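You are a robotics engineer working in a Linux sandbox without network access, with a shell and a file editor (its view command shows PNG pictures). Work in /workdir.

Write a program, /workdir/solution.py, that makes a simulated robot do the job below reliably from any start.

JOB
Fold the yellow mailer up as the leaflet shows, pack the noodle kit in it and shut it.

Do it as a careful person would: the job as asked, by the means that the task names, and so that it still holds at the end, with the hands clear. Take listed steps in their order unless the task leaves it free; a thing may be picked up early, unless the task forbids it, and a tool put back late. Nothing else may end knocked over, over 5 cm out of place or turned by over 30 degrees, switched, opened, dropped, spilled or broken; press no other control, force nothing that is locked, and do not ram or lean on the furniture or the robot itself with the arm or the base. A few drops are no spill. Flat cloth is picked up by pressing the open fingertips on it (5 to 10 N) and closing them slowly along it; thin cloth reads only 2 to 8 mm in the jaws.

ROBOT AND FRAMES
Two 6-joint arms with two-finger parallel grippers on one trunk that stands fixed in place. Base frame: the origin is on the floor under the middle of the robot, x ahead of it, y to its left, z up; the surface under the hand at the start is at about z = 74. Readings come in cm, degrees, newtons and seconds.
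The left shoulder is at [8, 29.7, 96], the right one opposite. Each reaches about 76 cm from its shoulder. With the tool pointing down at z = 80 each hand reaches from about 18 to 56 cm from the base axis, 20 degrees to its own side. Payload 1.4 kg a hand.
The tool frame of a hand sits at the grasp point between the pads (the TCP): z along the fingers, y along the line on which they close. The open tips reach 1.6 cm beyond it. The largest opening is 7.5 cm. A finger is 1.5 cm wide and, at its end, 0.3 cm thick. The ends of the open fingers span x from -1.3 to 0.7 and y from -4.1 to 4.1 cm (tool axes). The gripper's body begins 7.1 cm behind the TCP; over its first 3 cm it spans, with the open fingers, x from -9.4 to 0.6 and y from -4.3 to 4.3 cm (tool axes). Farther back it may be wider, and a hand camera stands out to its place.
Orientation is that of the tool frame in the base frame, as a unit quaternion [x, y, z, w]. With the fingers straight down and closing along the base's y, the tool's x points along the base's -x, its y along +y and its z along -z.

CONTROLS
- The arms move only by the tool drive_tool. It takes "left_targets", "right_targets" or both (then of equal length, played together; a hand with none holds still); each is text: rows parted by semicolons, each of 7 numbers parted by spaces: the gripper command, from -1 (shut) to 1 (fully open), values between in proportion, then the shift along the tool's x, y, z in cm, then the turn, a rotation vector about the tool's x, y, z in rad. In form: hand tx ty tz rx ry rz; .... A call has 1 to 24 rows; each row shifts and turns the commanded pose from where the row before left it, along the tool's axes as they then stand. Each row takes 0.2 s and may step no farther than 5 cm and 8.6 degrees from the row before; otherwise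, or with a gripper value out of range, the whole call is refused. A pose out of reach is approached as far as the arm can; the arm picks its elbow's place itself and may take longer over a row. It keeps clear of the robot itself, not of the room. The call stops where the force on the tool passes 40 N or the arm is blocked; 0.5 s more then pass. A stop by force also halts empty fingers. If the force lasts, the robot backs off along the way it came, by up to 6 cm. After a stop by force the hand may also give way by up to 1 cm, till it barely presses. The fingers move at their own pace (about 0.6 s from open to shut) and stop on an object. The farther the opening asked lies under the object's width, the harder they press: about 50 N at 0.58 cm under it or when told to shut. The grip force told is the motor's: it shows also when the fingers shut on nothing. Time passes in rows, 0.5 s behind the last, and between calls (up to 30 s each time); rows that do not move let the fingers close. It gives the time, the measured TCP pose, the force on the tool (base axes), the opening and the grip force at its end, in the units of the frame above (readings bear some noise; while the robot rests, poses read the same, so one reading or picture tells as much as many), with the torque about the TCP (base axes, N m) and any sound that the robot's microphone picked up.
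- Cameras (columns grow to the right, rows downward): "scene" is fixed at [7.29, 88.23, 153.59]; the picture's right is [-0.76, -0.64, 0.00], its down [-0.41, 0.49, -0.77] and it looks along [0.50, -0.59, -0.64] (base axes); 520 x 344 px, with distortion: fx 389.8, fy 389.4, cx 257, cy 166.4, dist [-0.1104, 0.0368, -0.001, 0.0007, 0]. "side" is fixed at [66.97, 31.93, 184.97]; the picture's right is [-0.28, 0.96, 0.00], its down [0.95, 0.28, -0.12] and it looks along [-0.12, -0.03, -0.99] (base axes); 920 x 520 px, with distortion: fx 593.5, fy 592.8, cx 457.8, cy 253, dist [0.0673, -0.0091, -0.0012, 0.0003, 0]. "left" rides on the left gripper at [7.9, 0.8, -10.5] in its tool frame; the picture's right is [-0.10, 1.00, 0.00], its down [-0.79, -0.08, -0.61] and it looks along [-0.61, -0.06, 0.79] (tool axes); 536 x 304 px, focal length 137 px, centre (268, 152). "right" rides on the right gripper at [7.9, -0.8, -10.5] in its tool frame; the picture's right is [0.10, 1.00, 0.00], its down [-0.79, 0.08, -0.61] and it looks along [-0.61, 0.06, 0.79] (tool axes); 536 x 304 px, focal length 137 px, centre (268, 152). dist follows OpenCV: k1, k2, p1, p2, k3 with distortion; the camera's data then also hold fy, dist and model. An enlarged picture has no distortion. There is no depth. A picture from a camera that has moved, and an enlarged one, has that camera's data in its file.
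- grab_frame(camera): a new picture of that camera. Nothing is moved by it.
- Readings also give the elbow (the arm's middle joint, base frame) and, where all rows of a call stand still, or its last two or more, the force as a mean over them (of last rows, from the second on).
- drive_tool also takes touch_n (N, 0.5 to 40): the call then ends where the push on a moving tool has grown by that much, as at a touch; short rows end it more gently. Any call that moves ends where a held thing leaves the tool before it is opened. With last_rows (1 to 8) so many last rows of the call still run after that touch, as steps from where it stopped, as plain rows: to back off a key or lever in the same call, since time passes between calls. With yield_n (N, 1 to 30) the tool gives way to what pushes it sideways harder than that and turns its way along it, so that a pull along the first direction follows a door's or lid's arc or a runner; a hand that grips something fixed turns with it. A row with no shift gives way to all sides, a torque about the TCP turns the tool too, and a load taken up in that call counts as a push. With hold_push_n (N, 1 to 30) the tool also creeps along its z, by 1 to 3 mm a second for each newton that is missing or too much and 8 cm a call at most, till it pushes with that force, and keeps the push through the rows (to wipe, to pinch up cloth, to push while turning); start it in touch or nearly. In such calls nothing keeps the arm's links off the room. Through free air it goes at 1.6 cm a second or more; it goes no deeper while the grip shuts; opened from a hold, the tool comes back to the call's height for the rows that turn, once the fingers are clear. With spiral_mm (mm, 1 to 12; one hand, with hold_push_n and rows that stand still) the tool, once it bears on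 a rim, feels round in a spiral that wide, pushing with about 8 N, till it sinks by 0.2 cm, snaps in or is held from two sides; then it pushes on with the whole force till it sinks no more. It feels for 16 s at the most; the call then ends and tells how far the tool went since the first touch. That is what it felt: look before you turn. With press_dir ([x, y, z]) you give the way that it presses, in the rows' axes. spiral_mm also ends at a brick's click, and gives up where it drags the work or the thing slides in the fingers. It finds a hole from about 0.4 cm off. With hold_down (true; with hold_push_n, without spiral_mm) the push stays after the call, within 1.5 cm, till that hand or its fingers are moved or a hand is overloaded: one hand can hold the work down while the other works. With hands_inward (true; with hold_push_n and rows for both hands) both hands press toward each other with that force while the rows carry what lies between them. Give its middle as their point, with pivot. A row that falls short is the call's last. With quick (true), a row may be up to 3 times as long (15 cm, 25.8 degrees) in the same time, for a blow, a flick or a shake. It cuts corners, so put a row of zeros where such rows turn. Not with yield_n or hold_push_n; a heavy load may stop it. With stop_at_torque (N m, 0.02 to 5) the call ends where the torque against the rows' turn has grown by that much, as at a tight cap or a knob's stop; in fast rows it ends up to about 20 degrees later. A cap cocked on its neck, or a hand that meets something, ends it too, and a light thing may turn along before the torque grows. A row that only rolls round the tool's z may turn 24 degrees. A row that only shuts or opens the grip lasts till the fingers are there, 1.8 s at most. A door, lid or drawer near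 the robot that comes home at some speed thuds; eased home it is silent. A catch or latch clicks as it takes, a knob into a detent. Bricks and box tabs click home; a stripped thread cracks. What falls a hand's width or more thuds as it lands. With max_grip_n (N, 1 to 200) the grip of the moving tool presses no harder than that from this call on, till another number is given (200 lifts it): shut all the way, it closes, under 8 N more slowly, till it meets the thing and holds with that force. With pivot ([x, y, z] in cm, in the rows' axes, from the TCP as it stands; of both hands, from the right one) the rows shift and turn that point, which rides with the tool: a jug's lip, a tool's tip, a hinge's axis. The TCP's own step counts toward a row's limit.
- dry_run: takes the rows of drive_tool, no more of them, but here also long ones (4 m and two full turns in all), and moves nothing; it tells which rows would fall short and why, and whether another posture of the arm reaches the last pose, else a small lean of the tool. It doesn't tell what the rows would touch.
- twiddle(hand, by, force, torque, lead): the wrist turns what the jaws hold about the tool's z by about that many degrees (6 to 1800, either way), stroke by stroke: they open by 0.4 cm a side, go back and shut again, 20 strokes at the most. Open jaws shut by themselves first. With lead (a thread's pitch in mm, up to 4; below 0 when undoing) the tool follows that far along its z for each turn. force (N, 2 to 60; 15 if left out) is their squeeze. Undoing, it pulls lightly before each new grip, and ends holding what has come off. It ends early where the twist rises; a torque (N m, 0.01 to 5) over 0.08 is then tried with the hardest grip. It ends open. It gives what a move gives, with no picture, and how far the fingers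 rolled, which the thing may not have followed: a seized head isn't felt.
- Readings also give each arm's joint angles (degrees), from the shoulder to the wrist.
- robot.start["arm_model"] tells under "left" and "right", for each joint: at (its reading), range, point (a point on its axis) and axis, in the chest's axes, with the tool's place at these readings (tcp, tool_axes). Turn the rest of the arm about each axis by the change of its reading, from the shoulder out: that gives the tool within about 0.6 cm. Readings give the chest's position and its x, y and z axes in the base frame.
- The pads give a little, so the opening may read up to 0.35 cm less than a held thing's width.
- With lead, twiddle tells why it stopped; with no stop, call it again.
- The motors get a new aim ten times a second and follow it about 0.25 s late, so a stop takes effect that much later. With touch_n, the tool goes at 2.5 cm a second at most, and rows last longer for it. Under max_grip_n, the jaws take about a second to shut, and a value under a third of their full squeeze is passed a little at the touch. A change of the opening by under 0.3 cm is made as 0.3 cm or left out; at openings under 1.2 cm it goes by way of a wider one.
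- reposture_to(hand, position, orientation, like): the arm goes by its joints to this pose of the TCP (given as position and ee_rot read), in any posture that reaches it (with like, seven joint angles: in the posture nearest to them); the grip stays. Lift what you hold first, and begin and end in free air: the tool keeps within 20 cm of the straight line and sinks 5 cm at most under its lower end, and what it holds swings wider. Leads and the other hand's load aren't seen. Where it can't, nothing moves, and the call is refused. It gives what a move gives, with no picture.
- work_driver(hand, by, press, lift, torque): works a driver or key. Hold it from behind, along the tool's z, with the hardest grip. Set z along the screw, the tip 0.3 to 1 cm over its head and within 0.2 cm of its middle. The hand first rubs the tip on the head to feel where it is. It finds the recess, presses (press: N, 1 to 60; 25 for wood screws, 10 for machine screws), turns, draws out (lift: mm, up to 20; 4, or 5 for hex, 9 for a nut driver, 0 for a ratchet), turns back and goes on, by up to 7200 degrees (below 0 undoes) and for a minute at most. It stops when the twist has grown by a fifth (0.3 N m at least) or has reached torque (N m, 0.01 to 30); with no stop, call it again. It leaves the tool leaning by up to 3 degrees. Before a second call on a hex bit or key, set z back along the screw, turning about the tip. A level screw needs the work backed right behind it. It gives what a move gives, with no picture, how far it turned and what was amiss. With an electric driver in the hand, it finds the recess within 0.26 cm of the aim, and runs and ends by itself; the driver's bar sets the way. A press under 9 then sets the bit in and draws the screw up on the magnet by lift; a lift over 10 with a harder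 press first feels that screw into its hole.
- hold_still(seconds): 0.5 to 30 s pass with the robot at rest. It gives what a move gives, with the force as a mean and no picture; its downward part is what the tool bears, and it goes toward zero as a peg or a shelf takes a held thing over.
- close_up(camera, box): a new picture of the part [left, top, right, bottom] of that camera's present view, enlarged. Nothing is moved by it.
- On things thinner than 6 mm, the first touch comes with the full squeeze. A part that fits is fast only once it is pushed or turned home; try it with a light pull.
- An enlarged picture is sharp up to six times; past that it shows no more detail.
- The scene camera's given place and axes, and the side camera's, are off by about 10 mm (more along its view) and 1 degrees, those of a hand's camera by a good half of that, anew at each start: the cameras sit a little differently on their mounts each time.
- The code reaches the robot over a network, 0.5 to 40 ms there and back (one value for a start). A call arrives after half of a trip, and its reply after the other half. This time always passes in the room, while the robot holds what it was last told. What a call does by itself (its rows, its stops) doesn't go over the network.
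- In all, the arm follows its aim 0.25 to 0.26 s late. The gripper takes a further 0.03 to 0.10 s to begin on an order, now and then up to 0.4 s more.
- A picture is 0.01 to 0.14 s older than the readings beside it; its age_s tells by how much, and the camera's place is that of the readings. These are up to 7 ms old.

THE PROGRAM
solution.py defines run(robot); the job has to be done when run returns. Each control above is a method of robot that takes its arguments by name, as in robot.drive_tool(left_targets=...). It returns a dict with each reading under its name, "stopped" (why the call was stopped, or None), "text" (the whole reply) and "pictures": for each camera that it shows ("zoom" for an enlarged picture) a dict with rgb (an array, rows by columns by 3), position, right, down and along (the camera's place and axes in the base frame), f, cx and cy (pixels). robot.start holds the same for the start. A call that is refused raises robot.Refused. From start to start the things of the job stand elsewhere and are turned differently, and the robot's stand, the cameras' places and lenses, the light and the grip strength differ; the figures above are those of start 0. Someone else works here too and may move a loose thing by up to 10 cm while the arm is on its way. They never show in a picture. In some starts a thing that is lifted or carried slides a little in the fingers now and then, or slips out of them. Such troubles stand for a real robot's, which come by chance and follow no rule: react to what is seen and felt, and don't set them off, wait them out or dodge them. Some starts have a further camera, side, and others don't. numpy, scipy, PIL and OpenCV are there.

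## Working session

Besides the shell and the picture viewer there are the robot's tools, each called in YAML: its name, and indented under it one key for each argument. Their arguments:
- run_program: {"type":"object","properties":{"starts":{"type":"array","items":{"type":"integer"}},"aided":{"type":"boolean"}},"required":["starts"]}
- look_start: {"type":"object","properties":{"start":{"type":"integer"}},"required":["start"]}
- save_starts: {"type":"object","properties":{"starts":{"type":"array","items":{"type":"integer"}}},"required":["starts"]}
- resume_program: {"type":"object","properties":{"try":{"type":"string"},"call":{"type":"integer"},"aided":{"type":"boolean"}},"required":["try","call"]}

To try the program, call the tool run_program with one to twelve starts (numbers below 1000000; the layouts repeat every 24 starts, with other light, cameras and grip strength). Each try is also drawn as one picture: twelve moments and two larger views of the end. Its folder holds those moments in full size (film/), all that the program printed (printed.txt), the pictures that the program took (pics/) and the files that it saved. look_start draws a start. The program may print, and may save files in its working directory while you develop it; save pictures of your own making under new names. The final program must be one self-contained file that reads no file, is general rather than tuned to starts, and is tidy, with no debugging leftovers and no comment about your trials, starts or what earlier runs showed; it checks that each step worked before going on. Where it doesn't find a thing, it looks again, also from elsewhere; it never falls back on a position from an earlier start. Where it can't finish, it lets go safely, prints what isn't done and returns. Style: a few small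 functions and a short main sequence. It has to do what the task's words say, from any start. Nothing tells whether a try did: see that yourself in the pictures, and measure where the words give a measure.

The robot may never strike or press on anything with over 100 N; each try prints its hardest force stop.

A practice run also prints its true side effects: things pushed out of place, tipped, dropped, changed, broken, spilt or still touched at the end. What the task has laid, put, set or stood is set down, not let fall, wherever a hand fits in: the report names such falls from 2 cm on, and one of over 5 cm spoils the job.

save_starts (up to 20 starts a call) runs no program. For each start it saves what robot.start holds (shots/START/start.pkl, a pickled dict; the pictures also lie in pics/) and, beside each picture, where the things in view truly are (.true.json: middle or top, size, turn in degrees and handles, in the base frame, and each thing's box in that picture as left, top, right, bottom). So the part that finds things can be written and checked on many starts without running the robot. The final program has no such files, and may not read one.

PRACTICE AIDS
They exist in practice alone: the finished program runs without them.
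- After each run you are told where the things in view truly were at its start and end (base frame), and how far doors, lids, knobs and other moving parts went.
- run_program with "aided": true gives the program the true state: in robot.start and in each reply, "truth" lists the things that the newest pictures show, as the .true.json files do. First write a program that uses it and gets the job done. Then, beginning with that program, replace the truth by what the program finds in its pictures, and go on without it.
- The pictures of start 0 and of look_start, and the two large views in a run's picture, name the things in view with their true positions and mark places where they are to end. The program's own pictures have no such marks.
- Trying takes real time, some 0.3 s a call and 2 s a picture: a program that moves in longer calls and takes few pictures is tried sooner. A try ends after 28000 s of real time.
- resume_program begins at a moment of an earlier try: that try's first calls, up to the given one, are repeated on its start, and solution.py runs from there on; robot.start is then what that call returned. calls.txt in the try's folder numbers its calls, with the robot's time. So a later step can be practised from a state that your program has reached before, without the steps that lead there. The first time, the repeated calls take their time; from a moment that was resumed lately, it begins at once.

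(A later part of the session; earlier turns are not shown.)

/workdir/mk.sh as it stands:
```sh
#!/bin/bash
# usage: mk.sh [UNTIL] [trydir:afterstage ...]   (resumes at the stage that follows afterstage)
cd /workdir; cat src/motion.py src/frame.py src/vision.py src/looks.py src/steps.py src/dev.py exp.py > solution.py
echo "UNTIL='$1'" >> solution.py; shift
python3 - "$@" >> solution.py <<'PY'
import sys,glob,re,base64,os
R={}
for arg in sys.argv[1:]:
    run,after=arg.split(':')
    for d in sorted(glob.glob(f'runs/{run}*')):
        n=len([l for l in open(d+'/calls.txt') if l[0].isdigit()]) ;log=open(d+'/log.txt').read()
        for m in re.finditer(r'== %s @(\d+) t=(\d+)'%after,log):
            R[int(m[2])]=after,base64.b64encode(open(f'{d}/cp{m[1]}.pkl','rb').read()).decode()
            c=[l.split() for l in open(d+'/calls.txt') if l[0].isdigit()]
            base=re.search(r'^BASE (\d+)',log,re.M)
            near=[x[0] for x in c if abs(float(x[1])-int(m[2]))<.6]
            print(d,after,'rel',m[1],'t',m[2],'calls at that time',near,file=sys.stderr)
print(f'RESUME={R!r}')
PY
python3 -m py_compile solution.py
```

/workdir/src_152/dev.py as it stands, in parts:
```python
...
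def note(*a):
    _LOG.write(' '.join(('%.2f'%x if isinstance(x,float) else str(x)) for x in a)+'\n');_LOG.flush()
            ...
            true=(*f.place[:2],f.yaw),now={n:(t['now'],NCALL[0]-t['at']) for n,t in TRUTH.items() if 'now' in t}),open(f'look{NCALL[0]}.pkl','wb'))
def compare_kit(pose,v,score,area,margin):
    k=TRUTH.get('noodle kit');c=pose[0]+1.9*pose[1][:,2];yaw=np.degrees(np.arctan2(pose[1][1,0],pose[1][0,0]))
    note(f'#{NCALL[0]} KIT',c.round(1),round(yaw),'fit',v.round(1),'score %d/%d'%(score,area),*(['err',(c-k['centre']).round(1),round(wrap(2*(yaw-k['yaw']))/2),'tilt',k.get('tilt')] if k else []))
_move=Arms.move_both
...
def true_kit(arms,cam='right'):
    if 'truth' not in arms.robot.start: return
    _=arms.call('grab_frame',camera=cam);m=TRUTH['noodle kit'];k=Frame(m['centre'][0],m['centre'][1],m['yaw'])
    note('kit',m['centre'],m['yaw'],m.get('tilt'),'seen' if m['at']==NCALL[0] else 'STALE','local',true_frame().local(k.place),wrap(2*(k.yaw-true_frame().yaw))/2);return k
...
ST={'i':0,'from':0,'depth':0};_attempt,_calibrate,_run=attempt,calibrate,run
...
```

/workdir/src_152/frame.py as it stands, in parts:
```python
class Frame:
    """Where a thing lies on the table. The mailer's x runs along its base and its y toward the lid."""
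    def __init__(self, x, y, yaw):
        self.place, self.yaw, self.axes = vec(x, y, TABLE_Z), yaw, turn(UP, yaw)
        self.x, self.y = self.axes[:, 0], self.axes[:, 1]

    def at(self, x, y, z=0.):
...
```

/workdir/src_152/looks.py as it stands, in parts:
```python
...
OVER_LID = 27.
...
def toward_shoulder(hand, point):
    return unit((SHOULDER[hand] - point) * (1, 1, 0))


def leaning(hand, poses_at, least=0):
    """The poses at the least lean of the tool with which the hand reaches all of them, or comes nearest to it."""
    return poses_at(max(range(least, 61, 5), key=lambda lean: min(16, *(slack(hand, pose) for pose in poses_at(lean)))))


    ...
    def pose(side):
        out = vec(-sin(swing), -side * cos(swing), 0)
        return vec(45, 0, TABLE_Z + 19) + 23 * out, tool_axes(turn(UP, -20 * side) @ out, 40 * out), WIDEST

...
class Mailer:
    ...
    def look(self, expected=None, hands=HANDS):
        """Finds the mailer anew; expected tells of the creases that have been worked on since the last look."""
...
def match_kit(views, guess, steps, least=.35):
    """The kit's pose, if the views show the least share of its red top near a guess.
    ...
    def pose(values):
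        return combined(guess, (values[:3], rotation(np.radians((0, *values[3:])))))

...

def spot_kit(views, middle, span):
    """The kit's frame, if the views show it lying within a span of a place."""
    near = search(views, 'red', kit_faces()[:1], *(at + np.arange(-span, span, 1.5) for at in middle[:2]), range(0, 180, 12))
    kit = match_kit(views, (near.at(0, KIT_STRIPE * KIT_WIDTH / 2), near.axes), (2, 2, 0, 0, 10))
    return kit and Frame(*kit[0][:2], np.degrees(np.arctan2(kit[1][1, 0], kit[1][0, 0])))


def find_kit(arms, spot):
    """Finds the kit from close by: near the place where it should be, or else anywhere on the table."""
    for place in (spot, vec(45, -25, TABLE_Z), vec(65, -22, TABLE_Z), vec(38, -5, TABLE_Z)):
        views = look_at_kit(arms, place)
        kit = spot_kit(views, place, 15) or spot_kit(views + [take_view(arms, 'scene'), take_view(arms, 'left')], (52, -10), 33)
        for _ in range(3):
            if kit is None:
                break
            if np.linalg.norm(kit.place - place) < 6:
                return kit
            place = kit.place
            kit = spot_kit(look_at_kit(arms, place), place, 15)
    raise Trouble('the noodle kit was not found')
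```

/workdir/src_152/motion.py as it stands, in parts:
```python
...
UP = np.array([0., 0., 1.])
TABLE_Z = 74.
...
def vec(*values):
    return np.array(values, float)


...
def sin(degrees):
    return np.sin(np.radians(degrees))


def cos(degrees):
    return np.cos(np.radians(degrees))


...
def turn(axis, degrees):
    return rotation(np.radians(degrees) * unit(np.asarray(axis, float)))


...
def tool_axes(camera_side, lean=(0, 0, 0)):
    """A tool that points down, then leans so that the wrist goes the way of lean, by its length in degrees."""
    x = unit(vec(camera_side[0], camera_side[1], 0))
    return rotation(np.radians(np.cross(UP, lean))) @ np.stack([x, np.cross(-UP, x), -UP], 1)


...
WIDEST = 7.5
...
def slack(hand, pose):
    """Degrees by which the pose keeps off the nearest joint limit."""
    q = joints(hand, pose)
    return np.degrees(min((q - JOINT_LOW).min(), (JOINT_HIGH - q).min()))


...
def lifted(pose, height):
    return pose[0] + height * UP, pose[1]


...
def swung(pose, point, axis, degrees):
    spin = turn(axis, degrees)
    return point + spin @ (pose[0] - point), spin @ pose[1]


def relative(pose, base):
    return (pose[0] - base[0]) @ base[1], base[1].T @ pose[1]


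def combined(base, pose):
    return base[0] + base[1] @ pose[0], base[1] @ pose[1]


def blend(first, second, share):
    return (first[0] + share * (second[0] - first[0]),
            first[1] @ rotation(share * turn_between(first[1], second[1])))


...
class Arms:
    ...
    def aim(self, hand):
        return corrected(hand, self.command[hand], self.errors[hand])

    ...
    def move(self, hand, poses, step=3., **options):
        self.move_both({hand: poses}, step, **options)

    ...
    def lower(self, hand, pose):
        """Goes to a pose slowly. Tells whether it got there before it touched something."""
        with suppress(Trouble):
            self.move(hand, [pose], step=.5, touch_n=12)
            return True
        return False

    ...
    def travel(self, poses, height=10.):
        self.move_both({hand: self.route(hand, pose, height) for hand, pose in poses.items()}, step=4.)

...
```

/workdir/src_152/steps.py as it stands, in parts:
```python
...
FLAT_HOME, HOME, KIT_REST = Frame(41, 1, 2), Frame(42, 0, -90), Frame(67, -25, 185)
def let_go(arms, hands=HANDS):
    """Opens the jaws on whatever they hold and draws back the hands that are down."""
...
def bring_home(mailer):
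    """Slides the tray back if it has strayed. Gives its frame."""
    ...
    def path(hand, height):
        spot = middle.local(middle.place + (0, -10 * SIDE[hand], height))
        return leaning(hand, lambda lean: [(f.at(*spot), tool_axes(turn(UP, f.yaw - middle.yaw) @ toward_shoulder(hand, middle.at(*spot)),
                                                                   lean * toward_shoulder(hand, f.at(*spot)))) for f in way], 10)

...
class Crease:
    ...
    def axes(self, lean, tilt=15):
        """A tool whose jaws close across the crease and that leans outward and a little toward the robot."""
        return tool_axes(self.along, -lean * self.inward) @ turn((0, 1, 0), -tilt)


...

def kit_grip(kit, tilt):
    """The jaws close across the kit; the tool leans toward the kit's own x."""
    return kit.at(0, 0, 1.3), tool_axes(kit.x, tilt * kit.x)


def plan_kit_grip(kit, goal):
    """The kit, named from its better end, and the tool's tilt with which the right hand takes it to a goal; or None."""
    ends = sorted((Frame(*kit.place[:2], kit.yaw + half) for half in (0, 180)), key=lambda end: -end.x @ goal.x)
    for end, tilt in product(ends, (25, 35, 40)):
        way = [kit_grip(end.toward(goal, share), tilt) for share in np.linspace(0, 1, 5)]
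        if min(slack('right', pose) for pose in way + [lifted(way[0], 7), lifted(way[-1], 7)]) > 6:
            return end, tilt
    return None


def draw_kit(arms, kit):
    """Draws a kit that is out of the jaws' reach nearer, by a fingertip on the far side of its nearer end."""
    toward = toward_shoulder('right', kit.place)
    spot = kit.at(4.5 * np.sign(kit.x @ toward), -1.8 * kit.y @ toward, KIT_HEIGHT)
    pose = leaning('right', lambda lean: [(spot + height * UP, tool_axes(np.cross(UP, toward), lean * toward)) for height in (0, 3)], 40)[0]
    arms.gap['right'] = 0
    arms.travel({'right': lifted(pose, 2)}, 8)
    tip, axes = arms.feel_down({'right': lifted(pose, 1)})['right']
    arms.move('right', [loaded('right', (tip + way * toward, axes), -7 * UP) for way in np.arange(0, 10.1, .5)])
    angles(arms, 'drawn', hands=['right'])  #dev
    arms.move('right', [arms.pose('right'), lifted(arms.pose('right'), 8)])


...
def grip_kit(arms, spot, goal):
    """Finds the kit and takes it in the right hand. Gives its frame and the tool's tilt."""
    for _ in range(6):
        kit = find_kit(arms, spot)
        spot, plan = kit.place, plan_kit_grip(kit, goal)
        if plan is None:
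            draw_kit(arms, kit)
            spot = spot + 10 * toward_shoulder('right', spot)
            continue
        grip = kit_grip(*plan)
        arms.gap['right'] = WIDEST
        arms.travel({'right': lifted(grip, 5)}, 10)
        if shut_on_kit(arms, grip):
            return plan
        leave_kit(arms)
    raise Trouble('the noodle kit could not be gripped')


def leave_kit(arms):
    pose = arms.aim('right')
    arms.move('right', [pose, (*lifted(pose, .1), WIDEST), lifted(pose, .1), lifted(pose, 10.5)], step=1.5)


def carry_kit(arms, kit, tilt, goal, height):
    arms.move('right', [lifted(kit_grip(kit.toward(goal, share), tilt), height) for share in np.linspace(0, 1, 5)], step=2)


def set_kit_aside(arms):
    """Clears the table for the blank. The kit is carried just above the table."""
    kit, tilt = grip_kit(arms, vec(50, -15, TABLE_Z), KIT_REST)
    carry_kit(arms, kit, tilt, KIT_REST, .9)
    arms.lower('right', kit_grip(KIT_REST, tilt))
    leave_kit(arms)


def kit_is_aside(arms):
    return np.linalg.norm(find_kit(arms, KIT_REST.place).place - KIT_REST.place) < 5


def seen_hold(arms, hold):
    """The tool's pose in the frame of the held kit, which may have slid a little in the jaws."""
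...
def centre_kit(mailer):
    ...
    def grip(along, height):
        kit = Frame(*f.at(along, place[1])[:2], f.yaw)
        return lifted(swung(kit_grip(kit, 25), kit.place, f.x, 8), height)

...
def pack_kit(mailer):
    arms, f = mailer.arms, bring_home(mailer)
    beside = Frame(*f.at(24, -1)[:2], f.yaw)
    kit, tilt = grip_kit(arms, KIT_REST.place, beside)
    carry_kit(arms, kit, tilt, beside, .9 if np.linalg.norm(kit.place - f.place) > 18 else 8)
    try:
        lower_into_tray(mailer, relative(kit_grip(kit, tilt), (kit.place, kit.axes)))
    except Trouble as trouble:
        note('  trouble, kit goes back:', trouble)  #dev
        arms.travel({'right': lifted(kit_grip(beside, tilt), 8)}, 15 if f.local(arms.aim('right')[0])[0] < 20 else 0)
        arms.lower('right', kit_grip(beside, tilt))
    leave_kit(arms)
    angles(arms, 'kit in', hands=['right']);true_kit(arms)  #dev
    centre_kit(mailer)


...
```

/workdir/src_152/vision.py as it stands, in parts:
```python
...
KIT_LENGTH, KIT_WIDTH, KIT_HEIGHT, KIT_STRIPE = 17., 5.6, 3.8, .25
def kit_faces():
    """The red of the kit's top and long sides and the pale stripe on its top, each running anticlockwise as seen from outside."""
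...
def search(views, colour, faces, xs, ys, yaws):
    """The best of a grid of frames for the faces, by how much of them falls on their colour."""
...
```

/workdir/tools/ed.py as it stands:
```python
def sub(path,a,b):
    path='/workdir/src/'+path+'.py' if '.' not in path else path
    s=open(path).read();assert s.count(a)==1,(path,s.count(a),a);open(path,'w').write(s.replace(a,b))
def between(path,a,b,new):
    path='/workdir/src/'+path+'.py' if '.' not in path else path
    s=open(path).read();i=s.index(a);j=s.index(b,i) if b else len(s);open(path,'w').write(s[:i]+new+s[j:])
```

```bash
cd /workdir && python3 - <<'E'
import sys;sys.path.insert(0,'tools')
from ed import *
sub('frame',"        self.x, self.y = self.axes[:, 0], self.axes[:, 1]\n","        self.x, self.y, self.pose = self.axes[:, 0], self.axes[:, 1], (self.place, self.axes)\n")
between('looks','def spot_kit','def find_kit','''def spot_kit(views, middle, span):
    """The kit's pose, if the views show it within a span of a place: lying flat, or else with an end propped up."""
    def found(pitch, steps):
        rest = vec(0, KIT_STRIPE * KIT_WIDTH / 2, KIT_LENGTH / 2 * sin(pitch)), turn((0, 1, 0), pitch)
        top = kit_faces()[0] @ rest[1].T + rest[0][2] * UP
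        near = search(views, 'red', [top], *(at + np.arange(-span, span, 1.5) for at in middle[:2]), range(0, 360 if pitch else 180, 12))
        return match_kit(views, combined(near.pose, rest), steps)

    keep_kit(views, middle, span)  #dev
    flat, propped = found(0, (2, 2, 0, 0, 10)), found(30, (2, 2, 1, 8, 10))
    return propped if propped and propped[0][2] > TABLE_Z + 2.2 and propped[1][2, 2] < cos(14) else flat


''')
sub('looks',"""            if np.linalg.norm(kit.place - place) < 6:
                return kit
            place = kit.place
""","""            if np.linalg.norm((kit[0] - place)[:2]) < 6:
                return kit
            place = kit[0]
""")
between('steps','def kit_grip','    pose = leaning(\'right\', lambda lean: [(spot + height','''def kit_grip(kit, tilt):
    """The jaws close across the kit; the tool leans toward the kit's own x."""
    return combined(kit, (1.3 * UP, tool_axes((1, 0), (tilt, 0, 0))))


def plan_kit_grip(kit, goal):
    """The kit, named from its better end, and the tool's tilt with which the right hand takes it to a goal; or None."""
    ends = sorted(((kit[0], kit[1] @ turn(UP, half)) for half in (0, 180)), key=lambda end: -end[1][:, 0] @ goal.x)
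    for end, tilt in product(ends, (25, 35, 40)):
        tilt = min(tilt, np.degrees(np.arccos(-end[1][2, 0])) - 35)
        way = [kit_grip(blend(end, goal.pose, share), tilt) for share in np.linspace(0, 1, 5)]
        if min(slack('right', pose) for pose in way + [lifted(way[0], 7), lifted(way[-1], 7)]) > 6:
            return end, tilt
    return None


def draw_kit(arms, kit):
    """Draws a kit that is out of the jaws' reach nearer, by a fingertip on the far side of its nearer end."""
    toward = toward_shoulder('right', kit[0])
    along, across, _ = toward @ kit[1]
    spot = kit[0] + kit[1] @ (4.5 * np.sign(along), -1.8 * across, KIT_HEIGHT)
''')
sub('steps',"Gives its frame and the tool's tilt.","Gives its pose and the tool's tilt.")
sub('steps',"spot, plan = kit.place, plan_kit_grip","spot, plan = kit[0], plan_kit_grip")
sub('steps',"kit_grip(kit.toward(goal, share), tilt), height)","kit_grip(blend(kit, goal.pose, share), tilt), height)")
sub('steps',"kit_grip(KIT_REST, tilt)","kit_grip(KIT_REST.pose, tilt)")
sub('steps',"find_kit(arms, KIT_REST.place).place - KIT_REST","find_kit(arms, KIT_REST.place)[0] - KIT_REST")
sub('steps',"""        kit = Frame(*f.at(along, place[1])[:2], f.yaw)
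        return lifted(swung(kit_grip(kit, 25), kit.place, f.x, 8), height)""","""        return kit_grip((f.at(along, place[1], height), turn(f.x, 8) @ f.axes), 25)""")
sub('steps',".9 if np.linalg.norm(kit.place - f.place) > 18 else 8)",".9 if np.linalg.norm(kit[0] - f.place) > 20 else 8)")
sub('steps',"relative(kit_grip(kit, tilt), (kit.place, kit.axes))","relative(kit_grip(kit, tilt), kit)")
sub('steps',"lifted(kit_grip(beside, tilt), 8)}","lifted(kit_grip(beside.pose, tilt), 8)}")
sub('steps',"arms.lower('right', kit_grip(beside, tilt))","arms.lower('right', kit_grip(beside.pose, tilt))")
sub('dev',"def compare_kit(","""def keep_kit(views,middle,span):
    pickle.dump(dict(views=[(v.name,v.picture,v.reading) for v in views],errors=ST['m'].arms.errors if 'm' in ST else None,middle=middle,span=span,kit=TRUTH.get('noodle kit'),age=NCALL[0]-TRUTH.get('noodle kit',{'at':0})['at'],mailer=TRUTH.get('yellow mailer')),open(f'kit{NCALL[0]}.pkl','wb')) if 'truth' in ST['m'].arms.robot.start else None
def compare_kit(""")
sub('dev',"'fit',v.round(1),","'pitch',round(np.degrees(np.arcsin(-pose[1][2,0]))),'fit',v.round(1),")
E
cat > exp.py <<'E'
DROPS=[14,8,18,5,11,9.5,21,2]
def experiment(m):
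    arms=m.arms;k0=int(arms.robot.start['time'])
    for along in DROPS:
        f=bring_home(m);beside=Frame(*f.at(24,-1)[:2],f.yaw)
        try:
            kit,tilt=grip_kit(arms,KIT_REST.place if along==DROPS[0] else f.at(10,0),beside)
            note('GRIPPED tilt',tilt,'pitch',np.degrees(np.arcsin(-kit[1][2,0])));true_kit(arms)
            carry_kit(arms,kit,tilt,beside,.9 if np.linalg.norm(kit[0]-f.place)>20 else 8)
            hold=relative(kit_grip(kit,tilt),kit);f=m.look(hands=['left'])
            at=lambda a:combined((f.at(a,-.3,8.3),turn(f.x,8)@f.axes),hold)
            arms.move('right',[lifted(arms.aim('right'),max(0,TABLE_Z+8-arms.aim('right')[0][2])),at(24)],step=2)
            hold=seen_hold(arms,hold)
            arms.move('right',[at(along)],step=2)
            arms.move('right',[(*at(along),WIDEST),at(along),at(along),at(along)],step=9)
            leave_kit(arms)
            m.look();note('DROP at',along);true_kit(arms)
        except Trouble as t:
            note('TROUBLE',t);let_go(arms)
E
./mk.sh none "149_start20:right side"
```

```text
runs/149_start20 right side rel 474 t 880 calls at that time ['471', '472', '473', '474']
```

resume_program:
  try: "149_start20"
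  call: 474
  aided: true

```text
start 20: the program ran to its end; ended at 1360 s after 244 calls; force stops 0; side effects: kit noodles was dropped, not set down; noodle kit was let fall 8 cm into its place; picture: runs/153_start20/film.png
truly, at the start (base frame, cm): yellow mailer middle [44.3, 9.9, 74.1], turned -27.0 degrees; noodle kit middle [41.8, -23.4, 75.9], turned -87.0 degrees; yellow mailer inside top [44.5, 10.2, 74.2], turned -27.0 degrees; yellow mailer left outer wall middle [32.1, 16.1, 74.1], turned to -0.0 degrees (shut 90.0, open 0.0); yellow mailer left wall top middle [29.1, 17.6, 74.1], turned to -0.0 degrees (shut 90.0, open 0.0); yellow mailer left inner wall middle [26.2, 19.0, 74.1], turned to -0.0 degrees (shut 90.0, open 0.0); yellow mailer left front ear middle [28.2, 7.4, 74.1], turned to -0.0 degrees (shut 90.0, open 0.0); yellow mailer left back ear middle [36.8, 24.4, 74.1], turned to 0.0 degrees (shut 90.0, open 0.0); yellow mailer front wall middle [40.0, 1.2, 74.1], turned to 0.0 degrees (shut 90.0, open 0.0); yellow mailer back wall middle [48.7, 18.5, 74.1], turned to -0.0 degrees (shut 90.0, open 0.0); yellow mailer left lid wing middle [42.3, 32.8, 74.1], turned to 0.0 degrees (shut 90.0, open 0.0); yellow mailer lid middle [53.0, 27.1, 74.1], turned to 0.0 degrees (shut 90.0, open 0.0); yellow mailer right outer wall middle [56.6, 3.7, 74.1], turned to 0.0 degrees (shut 90.0, open 0.0); yellow mailer right front ear middle [51.9, -4.6, 74.1], turned to -0.0 degrees (shut 90.0, open 0.0); yellow mailer right back ear middle [60.5, 12.4, 74.1], turned to 0.0 degrees (shut 90.0, open 0.0); yellow mailer right wall top middle [59.5, 2.2, 74.1], turned to 0.0 degrees (shut 90.0, open 0.0)
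truly, at the end (base frame, cm): yellow mailer middle [45.1, 5.4, 74.1], turned -98.0 degrees; noodle kit middle [44.0, 4.4, 76.1], turned -96.0 degrees; yellow mailer inside top [45.5, 5.4, 74.2], turned -98.0 degrees; yellow mailer left lid wing middle [54.4, 16.3, 87.0], turned to -3.6 degrees (shut 90.0, open 0.0); yellow mailer left wall top middle [46.7, 15.7, 80.3], turned to 87.4 degrees (shut 90.0, open 0.0); yellow mailer right lid wing middle [50.8, -7.6, 87.0], turned to -3.7 degrees (shut 90.0, open 0.0); yellow mailer left outer wall middle [46.7, 15.9, 77.2], turned to 89.6 degrees (shut 90.0, open 0.0); yellow mailer left inner wall middle [46.6, 15.4, 77.3], turned to 91.9 degrees (shut 90.0, open 0.0); yellow mailer tuck flap middle [51.3, 4.5, 95.3], turned to 46.2 degrees (shut 90.0, open 0.0); yellow mailer lid middle [52.4, 4.4, 86.8], turned to -4.8 degrees (shut 90.0, open 0.0); yellow mailer right wall top middle [43.6, -4.8, 80.3], turned to 88.2 degrees (shut 90.0, open 0.0); yellow mailer right outer wall middle [43.6, -5.1, 77.2], turned to 89.6 degrees (shut 90.0, open 0.0); yellow mailer front wall middle [38.6, 6.4, 77.2], turned to 90.1 degrees (shut 90.0, open 0.0); yellow mailer right inner wall middle [43.7, -4.6, 77.3], turned to 91.1 degrees (shut 90.0, open 0.0); yellow mailer back wall middle [51.7, 4.5, 77.2], turned to 89.1 degrees (shut 90.0, open 0.0); leaflet middle [84.3, 39.5, 87.3], turned -98.0 degrees
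truly, parts that move: yellow mailer left outer wall turns from 90 (shut) to 0 (open) degrees: -0 at the start, -0 to 90.4 on the way, 89.6 at the end; yellow mailer left wall top turns from 90 (shut) to 0 (open) degrees: -0 at the start, -0 to 103.4 on the way, 87.4 at the end; yellow mailer left inner wall turns from 90 (shut) to 0 (open) degrees: -0 at the start, -0 to 107.1 on the way, 91.9 at the end; yellow mailer left front ear turns from 90 (shut) to 0 (open) degrees: -0 at the start, -14.4 to 152.8 on the way, 89.6 at the end; yellow mailer left back ear turns from 90 (shut) to 0 (open) degrees: 0 at the start, -26.6 to 154.9 on the way, 89.6 at the end; yellow mailer front wall turns from 90 (shut) to 0 (open) degrees: 0 at the start, 0 to 145.1 on the way, 90.1 at the end; yellow mailer back wall turns from 90 (shut) to 0 (open) degrees: -0 at the start, -0 to 148.7 on the way, 89.1 at the end; yellow mailer left lid wing turns from 90 (shut) to 0 (open) degrees: 0 at the start, -16.9 to 0.2 on the way, -3.6 at the end
```

```bash
cd /workdir && cut -c1-200 runs/153_start20/log.txt | grep -v 'left the tool' | head -120
```

```text
#4 KIT [ 66.7 -25.1  75.9] 5 pitch 0 fit [-0.3  0.7  0.   0.   5.4] score 2743/3371 err [-0.  -0.1  0. ] 0 tilt 0
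#4 KIT [ 66.9 -25.2  75.6] 6 pitch 0 fit [  6.    1.9  -1.8 -29.1 -18.4] score 2826/3276 err [ 0.2 -0.2 -0.3] 1 tilt 0
#8 kit gripped: M(42.0 0.4 -89 0) LBea=90 LFea=90 Lli=92 Lri=88 Lsi=90 Lwi=-4 RBea=90 Rli=93 Rri=88 Rsi=90 Rwi=-4  | r(26.2 24.0 1.3) lag(-0.3 0.3 0.0) F(1 -0 1) w5.59
GRIPPED tilt 35 pitch -0.00
kit [66.7, -25.0, 75.9] -175.00 0 seen local [25.83 24.25  0.  ] -86.00
#12 LOOK 0.80 (42.1 0.3 -90) err(0.1 -0.1 -0.5) ba=88/90 fr=90/90 LBea=82/90 LFea=84/90 Lli=91/92 Lri=94/88 Lsi=52/90 Lwi=0/-4 RBea=87/90 RFea=86/90 Rli=96/93 Rri=90/88 Rsi=88/90 Rwi=0/-4
#14 KIT [ 41.3 -23.5  83.7] -90 pitch 0 fit [-0.6  0.  -0.1  1.4  0. ] score 2737/2975 err [ 0.1 -0.1 -0.1] -1 tilt 7
#21 LOOK 0.88 (42.2 0.5 -90) err(-0.0 -0.2 0.3) LBea=81/90? LFea=84/90? Lri=94/88 Lsi=52/90
DROP at 14
kit [41.2, -14.4, 80.0] -90.00 30 seen local [15.1 -1.   0. ] 0.00
#26 KIT [ 41.8 -14.6  75.9] 85 pitch 0 fit [-0.8  1.2  0.   0.   1.3] score 3707/5240 err [ 0.6 -0.2 -4.1] -5 tilt 30
#26 KIT [ 41.2 -14.8  79.7] -90 pitch 30 fit [-0.1 -0.3 -0.3  0.5 -5.3] score 5113/5424 err [ 0.  -0.4 -0.3] 0 tilt 30
#31 kit gripped: M(42.2 0.7 -90 0) ba=90 fr=90  | r(15.3 -1.0 4.9) lag(-0.1 -0.0 0.2) F(-0 -1 -1) w5.63
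GRIPPED tilt 24.67 pitch 30.33
kit [41.3, -14.4, 80.0] -90.00 30 seen local [15.1 -0.9  0. ] 0.00
#35 LOOK 0.82 (42.2 0.5 -90) err(0.0 -0.2 0.3) LBea=81/90? LFea=84/90? Lri=94/88 Lsi=52/90
#37 KIT [ 41.4 -23.3  84.1] -90 pitch 1 fit [-0.5  0.   0.3  1.7  0. ] score 4907/5231 err [-0.  -0.1 -0.1] 0 tilt 9
#44 LOOK 0.86 (42.3 0.4 -89) err(-0.0 -0.1 -0.1) LBea=82/90? LFea=85/90? Lri=94/88 Lsi=52/90 Rli=97/92
DROP at 8
kit [41.8, -5.9, 80.3] -89.00 32 seen local [ 6.39 -0.61  0.  ] 0.00
#49 KIT [44.4 -6.  75.9] 110 pitch 0 fit [-0.5  0.6  0.   0.   2.1] score 939/2734 err [ 2.6 -0.1 -4.4] 19 tilt 32
#49 KIT [42.1 -6.1 79.7] 89 pitch 33 fit [ 1.   0.9  0.5  3.5 -5.6] score 1492/1867 err [ 0.3 -0.2 -0.6] -2 tilt 32
#53 kit gripped: M(42.8 0.5 -89 0) li=-2  | r(7.1 -0.7 5.1) lag(-0.2 -0.1 0.2) F(-0 -0 1) w5.64
GRIPPED tilt 25 pitch -33.29
kit [42.3, -5.6, 80.2] -89.00 31 seen local [ 6.09 -0.61  0.  ] 0.00
#57 LOOK 0.80 (42.8 0.4 -89) err(-0.0 -0.1 -0.5) LBea=81/90? LFea=85/90? Lri=94/88 Lsi=52/90 Rli=97/92
#59 KIT [ 42.2 -23.8  84.3] -90 pitch 2 fit [-0.1  0.   0.6  2.4  0. ] score 5092/5896 err [ 0.1 -0.2 -0.3] -2 tilt 5
#66 LOOK 0.85 (42.8 0.6 -90) err(-0.0 -0.2 -0.8) LBea=81/90? LFea=85/90? Lri=95/88 Lsi=52/90 Rli=97/92
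DROP at 18
kit [42.2, -17.8, 79.1] -89.00 23 seen local [18.59 -0.92  0.  ] 0.00
#71 KIT [ 42.7 -17.3  75.9] 89 pitch 0 fit [1. 1. 0. 0. 5.] score 3814/4993 err [ 0.5  0.5 -3.2] -2 tilt 23
#71 KIT [ 42.  -18.2  78.9] -89 pitch 22 fit [  2.4  -1.    0.1  -6.5 -15.6] score 4718/4981 err [-0.2 -0.4 -0.2] 0 tilt 23
#75 KIT [ 43.6 -18.1  75.9] 79 pitch 0 fit [-0.7  0.3  0.   0.  -4.5] score 2489/3193 err [ 1.4 -0.3 -3.2] -12 tilt 23
#75 KIT [ 42.1 -18.2  79.1] -89 pitch 21 fit [ 1.8 -0.6 -0.1 -8.6 -4.9] score 3112/3650 err [-0.1 -0.4 -0. ] 0 tilt 23
#80 kit gripped: M(42.8 0.8 -89 0)  | r(18.9 -1.1 4.1) lag(-0.2 -0.0 0.4) F(-0 -2 0) w5.63
GRIPPED tilt 25 pitch 21.26
kit [42.2, -17.8, 79.1] -89.00 23 seen local [18.59 -0.92  0.  ] 0.00
#84 LOOK 0.80 (42.8 0.6 -90) err(-0.0 -0.2 -0.8) LBea=81/90? LFea=85/90? Lri=95/88 Lsi=52/90 RBea=86/90? RFea=86/90? Rli=97/92
#86 KIT [ 42.  -23.1  83.9] -89 pitch 3 fit [-0.6  0.   0.2  3.5  0. ] score 5045/5556 err [ 0.  -0.1 -0.1] 0 tilt 10
#93 LOOK 0.89 (42.8 0.4 -89) err(0.0 -0.3 -0.2) LBea=80/90? LFea=85/90? Lri=95/88 Lsi=52/90 Rli=98/92
DROP at 5
kit [42.6, -3.9, 79.7] -88.00 27 seen local [ 4.6  -0.28  0.  ] 1.00
#98 KIT [44.9 -3.9 75.9] 109 pitch 0 fit [0.  0.4 0.  0.  1.3] score 1215/2611 err [ 2.3  0.  -3.8] 17 tilt 27
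#98 KIT [42.7 -4.1 79.2] 91 pitch 27 fit [ 1.6  1.3  0.1 -2.6  6.7] score 1704/1905 err [ 0.1 -0.2 -0.5] -1 tilt 27
  !#99  the right forearm leant on something, up to 6 N
  !#100 stopped in row 8 (right hand): the force on the tool changed by as much as was asked; the commanded pose now lies on the row's line, as far along as the tool got the right forearm leant on som
  !slack #100 right 3/4 -19 [ 39.  65.  14.  98.  -0. -50.] [45. -3. 92.]
  !#101  the right forearm leant on something, up to 4 N
#105 KIT [45.6 -3.7 75.9] 114 pitch 0 fit [-3.1  0.3  0.   0.   5.8] score 1153/2265 err [ 2.4  0.1 -3.8] 16 tilt 26
#105 KIT [43.1 -3.9 79.3] 97 pitch 27 fit [ 0.4  0.4 -0.5 -2.7 11.9] score 1600/1770 err [-0.1 -0.1 -0.4] -1 tilt 26
  !#107  the right forearm leant on something, up to 5 N
#109 kit gripped: M(43.5 0.7 -86 7) ba=86 li=-12 tu=92  | r(5.0 -1.1 4.7) lag(-0.2 0.3 0.0) F(-0 1 0) w5.59
GRIPPED tilt 35 pitch -26.66
kit [43.0, -2.9, 80.4] -83.00 25 seen local [ 3.56 -0.75  0.  ] 3.00
#113 LOOK 0.74 (43.3 0.5 -86) err(0.0 -0.2 0.2) LBea=80/90? LFea=85/90 Lri=95/87 Lsi=52/90 RBea=86/90? RFea=86/90? Rli=98/92 tu=0/50
#115 KIT [ 43.5 -23.5  87.3] -85 pitch 15 fit [-1.1  0.   3.3 16.4  0. ] score 3445/3837 err [-0.2  0.   1.8] 1 tilt 6
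TROUBLE the noodle kit has slipped
  !#116  heard: thud
#120 KIT [ 43.5 -23.7  75.9] 94 pitch 0 fit [-0.5  1.4  0.   0.  -1.5] score 3650/4023 err [-0.1 -0.1  0. ] -1 tilt 0
#120 KIT [ 42.8 -21.5  76.4] 90 pitch 12 fit [  4.    0.1  -1.9 -16.6  17.6] score 3393/4414 err [-0.8  2.1  0.5] -5 tilt 0
#124 KIT [ 43.5 -23.9  75.9] 95 pitch 0 fit [-0.   0.9  0.   0.  -0.7] score 3008/3597 err [-0.1 -0.3  0. ] 0 tilt 0
#124 KIT [ 42.5 -23.9  77.7] -81 pitch 7 fit [  2.    0.8  -1.7 -21.4 -21.1] score 2942/3728 err [-1.1 -0.3  1.8] 4 tilt 0
#129 kit gripped: M(43.3 0.7 -86 0) ba=89 li=-3 tu=50  | r(24.9 -2.1 1.4) lag(-0.4 0.5 -0.1) F(-0 1 1) w5.59
GRIPPED tilt 25 pitch -0.00
kit [43.1, -23.6, 75.9] -85.00 0 seen local [24.23 -1.89  0.  ] 1.00
#133 LOOK 0.75 (43.3 0.5 -86) err(0.0 -0.2 0.3) LBea=80/90? LFea=85/90? Lri=95/87 Lsi=52/90 RBea=86/90? RFea=85/90? Rli=98/92 tu=0/50
#135 KIT [ 43.9 -23.5  83.8] -86 pitch 1 fit [-0.5  0.  -0.1  1.9  0. ] score 4975/5322 err [ 0.  -0.3 -0. ] 0 tilt 7
#142 LOOK 0.81 (43.4 0.2 -86) err(0.1 -0.2 -0.1) LBea=80/90? LFea=85/90? Lri=96/87 Lsi=52/90 RFea=85/90? Rli=98/91 tu=0/45
DROP at 9.50
kit [42.8, -5.5, 80.1] -86.00 30 seen local [ 5.85 -0.91  0.  ] 0.00
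#147 KIT [45.2 -5.7 75.9] 111 pitch 0 fit [ 0.5  1.1  0.   0.  -9.3] score 1273/2739 err [ 2.4 -0.2 -4.2] 17 tilt 30
#147 KIT [42.9 -5.7 79.5] 93 pitch 31 fit [ 0.1  0.6 -0.3  0.9  8. ] score 1773/1985 err [ 0.1 -0.2 -0.6] -1 tilt 30
#151 kit gripped: M(42.4 9.5 -70 0) li=-1 tu=78  | r(14.9 -5.5 4.8) lag(-0.2 0.6 0.2) F(-0 -0 -1) w0.02
#156 KIT [44.7  8.5 75.9] 132 pitch 0 fit [ 3.9  1.2  0.   0.  -0.5] score 1185/1867 err [ 2.4  1.5 -3.3] 19 tilt 23
#156 KIT [41.4  5.2 80.9] 109 pitch 24 fit [-1.   2.2  0.5 -4.9 12. ] score 1333/1641 err [-0.9 -1.8  1.7] -4 tilt 23
#160 KIT [44.2  8.4 75.9] 128 pitch 0 fit [ 0.8  1.   0.   0.  -4.4] score 1373/2104 err [ 1.9  1.4 -3.3] 15 tilt 23
#160 KIT [42.   7.  79.2] 112 pitch 22 fit [ 0.7  0.2 -0.5 -7.2 14.7] score 1708/1859 err [-0.3 -0.   0. ] -1 tilt 23
#171 drawn: M(36.4 2.3 -86 0) li=-5 tu=47  | r(5.1 1.0 8.7) lag(0.9 -1.1 -1.6) F(-2 3 3) w0.05
#176 KIT [37.2  0.4 75.9] 109 pitch 0 fit [0.1 0.2 0.  0.  1. ] score 1660/2618 err [ 1.6  0.4 -3.3] 13 tilt 23
#176 KIT [35.5 -0.1 78.8] 96 pitch 22 fit [ 1.8  0.5 -0.3 -7.4 11.1] score 2352/2556 err [-0.1 -0.1 -0.4] 0 tilt 23
  !#178 stopped in row 4 (right hand): the force on the tool changed by as much as was asked; the commanded pose now lies on the row's line, as far along as the tool got
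  !slack #178 right 3/4 -2 [ 47.  46.  48.  90.  -5. -47.] [35. -1. 93.]
#183 KIT [41.1  3.3 75.9] 120 pitch 0 fit [ 0.6  1.1  0.   0.  -0.4] score 1392/2108 err [ 1.7  1.  -3.3] 15 tilt 23
#183 KIT [39.4  2.1 79. ] 103 pitch 23 fit [ 2.6  1.1  0.4 -7.2  6.6] score 1815/2006 err [-0.  -0.2 -0.2] -2 tilt 23
  !#185 stopped in row 6 (right hand): the force on the tool changed by as much as was asked; the commanded pose now lies on the row's line, as far along as the tool got
  !slack #185 right 3/4 -19 [ 47.  64.  14. 103.  -3. -55.] [39.  2. 93.]
#190 KIT [43.7  6.2 75.9] 127 pitch 0 fit [-1.9  1.3  0.   0.  -5.5] score 1228/1951 err [ 1.8  1.5 -3.3] 16 tilt 23
#190 KIT [41.6  4.2 79.5] 109 pitch 24 fit [-0.6  0.2 -0.9 -5.7 12. ] score 1557/1772 err [-0.3 -0.5  0.3] -2 tilt 23
#202 drawn: M(35.9 0.3 -87 0) tu=59  | r(5.3 0.9 8.8) lag(1.2 -1.3 -1.5) F(-2 2 2) w0.05
#207 KIT [36.5 -1.5 75.9] 107 pitch 0 fit [ 0.5  0.1  0.   0.  10.7] score 1530/2468 err [ 1.5  0.4 -3.3] 12 tilt 22
#207 KIT [35.  -2.1 79. ] 95 pitch 22 fit [ 1.   0.3 -0.7 -7.8  9.9] score 2063/2274 err [-0.  -0.2 -0.2] 0 tilt 22
  !#209 stopped in row 4 (right hand): the force on the tool changed by as much as was asked; the commanded pose now lies on the row's line, as far along as the tool got
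TROUBLE the noodle kit could not be gripped
#215 KIT [41.2  1.3 75.9] 99 pitch 0 fit [-0.5  0.9  0.   0.  -8.8] score 1975/3359 err [ 1.6  0.1 -3.3] 11 tilt 22
#215 KIT [39.5  0.9 79.1] 87 pitch 22 fit [ 2.4  1.1  0.3 -8.1  3.1] score 2532/2891 err [-0.1 -0.3 -0.1] -1 tilt 22
#219 KIT [41.4  1.9 75.9] 102 pitch 0 fit [-1.2  0.5  0.   0.   5.9] score 1220/2410 err [ 1.8  0.7 -3.3] 14 tilt 22
#219 KIT [39.6  1.2 79. ] 88 pitch 22 fit [ 2.   0.9 -0.1 -8.1  3.7] score 1871/2102 err [-0.  -0.  -0.2] 0 tilt 22
  !#221 stopped in row 4 (right hand): the force on the tool changed by as much as was asked; the commanded pose now lies on the row's line, as far along as the tool got
  !slack #221 right 3/4 -19 [ 45.  63.  14. 102.  -3. -42.] [40.  1. 93.]
#226 KIT [46.5  4.7 75.9] 102 pitch 0 fit [-3.   0.8  0.   0.  -6.3] score 758/1991 err [ 2.5  0.8 -3.3] 20 tilt 22
#226 KIT [44.1  3.8 79. ] 82 pitch 22 fit [ 2.6  1.   0.4 -7.9 -2.2] score 1418/1654 err [ 0.1 -0.1 -0.2] 0 tilt 22
#230 kit gripped: M(45.3 5.8 -100 0) Rli=91 tu=73  | r(2.1 -1.1 4.5) lag(0.4 0.3 -0.1) F(-2 1 1) w5.59
GRIPPED tilt 35 pitch -22.06
kit [43.9, 3.9, 79.2] -98.00 22 seen local [ 2.11 -1.05  0.  ] 2.00
#234 LOOK 0.81 (45.2 5.5 -99) err(0.0 -0.1 -0.1) LBea=80/90? LFea=85/90? Lri=96/87 Lsi=56/90 RBea=86/90? RFea=84/90? Rli=98/91 tu=0/54
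#236 KIT [ 40.4 -18.3  83.7] -99 pitch 1 fit [ 0.5  0.  -0.   0.2  0. ] score 3284/3695 err [ 0.  -0.2 -0.1] -1 tilt 6
#243 LOOK 0.86 (45.1 5.4 -98) err(0.0 -0.0 -0.5) LBea=81/90? LFea=84/90? Lri=96/87 Lsi=56/90 RBea=85/90? RFea=84/90? Rli=99/91 tu=0/46
DROP at 2
kit [44.0, 4.4, 76.1] -96.00 0 seen local [ 1.14 -0.95  0.  ] 2.00
```

```bash
cd /workdir && python3 - <<'E'
import sys;sys.path.insert(0,'tools')
from ed import *
between('steps','def plan_kit_grip','        way = [kit_grip(blend','''def plan_kit_grip(kit, goal):
    """The kit, named from its better end, and the tool's tilt with which the right hand takes it to a goal; or None.
    At a kit that is propped on the tray, the tool leans away from the lid and neither stands upright nor lies low."""
    place, axes = kit[0], kit[1] @ turn(UP, 0 if kit[1][:, 0] @ goal.x > 0 else 180)
    if place[2] > TABLE_Z + 1:
        axes = turn(axes[:, 0], 8) @ axes
    for half, tilt in product((0, 180), (25, 35, 40)):
        end = place, axes @ turn(UP, half)
        rise = np.degrees(np.arcsin(end[1][2, 0]))
        tilt = np.clip(tilt, min(40, rise + 5), rise + 55)
''')
sub('steps',"        arms.travel({'right': lifted(grip, 5)}, 10)\n","        arms.travel({'right': lifted(grip, 5)}, OVER_LID)\n")
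E
sed -i 's/^DROPS=.*/DROPS=[8,5,11,9.5,3.5,12.5,7,20]/' exp.py
./mk.sh none "149_start20:right side"
```

```text
runs/149_start20 right side rel 474 t 880 calls at that time ['471', '472', '473', '474']
```

resume_program:
  try: "149_start20"
  call: 474
  aided: true

```text
start 20: the program ran to its end; ended at 1174 s after 164 calls; force stops 0; side effects: kit noodles was dropped, not set down; noodle kit was let fall 8 cm into its place; picture: runs/154_start20/film.png
truly, at the start (base frame, cm): yellow mailer middle [44.3, 9.9, 74.1], turned -27.0 degrees; noodle kit middle [41.8, -23.4, 75.9], turned -87.0 degrees; yellow mailer inside top [44.5, 10.2, 74.2], turned -27.0 degrees; yellow mailer left outer wall middle [32.1, 16.1, 74.1], turned to -0.0 degrees (shut 90.0, open 0.0); yellow mailer left wall top middle [29.1, 17.6, 74.1], turned to -0.0 degrees (shut 90.0, open 0.0); yellow mailer left inner wall middle [26.2, 19.0, 74.1], turned to -0.0 degrees (shut 90.0, open 0.0); yellow mailer left front ear middle [28.2, 7.4, 74.1], turned to -0.0 degrees (shut 90.0, open 0.0); yellow mailer left back ear middle [36.8, 24.4, 74.1], turned to 0.0 degrees (shut 90.0, open 0.0); yellow mailer front wall middle [40.0, 1.2, 74.1], turned to 0.0 degrees (shut 90.0, open 0.0); yellow mailer back wall middle [48.7, 18.5, 74.1], turned to -0.0 degrees (shut 90.0, open 0.0); yellow mailer left lid wing middle [42.3, 32.8, 74.1], turned to 0.0 degrees (shut 90.0, open 0.0); yellow mailer lid middle [53.0, 27.1, 74.1], turned to 0.0 degrees (shut 90.0, open 0.0); yellow mailer right outer wall middle [56.6, 3.7, 74.1], turned to 0.0 degrees (shut 90.0, open 0.0); yellow mailer right front ear middle [51.9, -4.6, 74.1], turned to -0.0 degrees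 (shut 90.0, open 0.0); yellow mailer right back ear middle [60.5, 12.4, 74.1], turned to 0.0 degrees (shut 90.0, open 0.0); yellow mailer right wall top middle [59.5, 2.2, 74.1], turned to 0.0 degrees (shut 90.0, open 0.0)
truly, at the end (base frame, cm): yellow mailer middle [41.9, 1.8, 74.1], turned -89.0 degrees; noodle kit middle [41.7, -22.7, 75.9], turned -87.0 degrees; yellow mailer inside top [42.3, 1.8, 74.2], turned -89.0 degrees; yellow mailer left lid wing middle [48.4, 14.0, 87.0], turned to -3.6 degrees (shut 90.0, open 0.0); yellow mailer left wall top middle [41.6, 12.2, 80.3], turned to 87.5 degrees (shut 90.0, open 0.0); yellow mailer right lid wing middle [49.0, -10.2, 87.0], turned to -3.8 degrees (shut 90.0, open 0.0); yellow mailer left outer wall middle [41.6, 12.4, 77.2], turned to 89.6 degrees (shut 90.0, open 0.0); yellow mailer left inner wall middle [41.6, 11.9, 77.3], turned to 92.0 degrees (shut 90.0, open 0.0); yellow mailer tuck flap middle [48.6, 1.9, 96.1], turned to 0.6 degrees (shut 90.0, open 0.0); yellow mailer right wall top middle [42.1, -8.6, 80.3], turned to 88.0 degrees (shut 90.0, open 0.0); yellow mailer lid middle [48.6, 1.9, 86.8], turned to -0.3 degrees (shut 90.0, open 0.0); yellow mailer right outer wall middle [42.1, -8.8, 77.2], turned to 89.6 degrees (shut 90.0, open 0.0); yellow mailer right inner wall middle [42.1, -8.3, 77.3], turned to 91.5 degrees (shut 90.0, open 0.0); yellow mailer back wall middle [48.5, 1.9, 77.2], turned to 89.7 degrees (shut 90.0, open 0.0); yellow mailer front wall middle [35.3, 1.6, 77.2], turned to 90.1 degrees (shut 90.0, open 0.0); leaflet middle [84.3, 39.5, 87.3], turned -98.0 degrees
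truly, parts that move: yellow mailer left outer wall turns from 90 (shut) to 0 (open) degrees: -0 at the start, -0 to 89.6 on the way, 89.6 at the end; yellow mailer left wall top turns from 90 (shut) to 0 (open) degrees: -0 at the start, -0 to 87.6 on the way, 87.5 at the end; yellow mailer left inner wall turns from 90 (shut) to 0 (open) degrees: -0 at the start, -0 to 92.1 on the way, 92 at the end; yellow mailer left front ear turns from 90 (shut) to 0 (open) degrees: -0 at the start, -0 to 89.6 on the way, 89.6 at the end; yellow mailer left back ear turns from 90 (shut) to 0 (open) degrees: 0 at the start, 0 to 89.6 on the way, 89.6 at the end; yellow mailer front wall turns from 90 (shut) to 0 (open) degrees: 0 at the start, 0 to 90.1 on the way, 90.1 at the end; yellow mailer back wall turns from 90 (shut) to 0 (open) degrees: -0 at the start, -0 to 89.7 on the way, 89.7 at the end; yellow mailer left lid wing turns from 90 (shut) to 0 (open) degrees: 0 at the start, -3.6 to 0 on the way, -3.6 at the end
```

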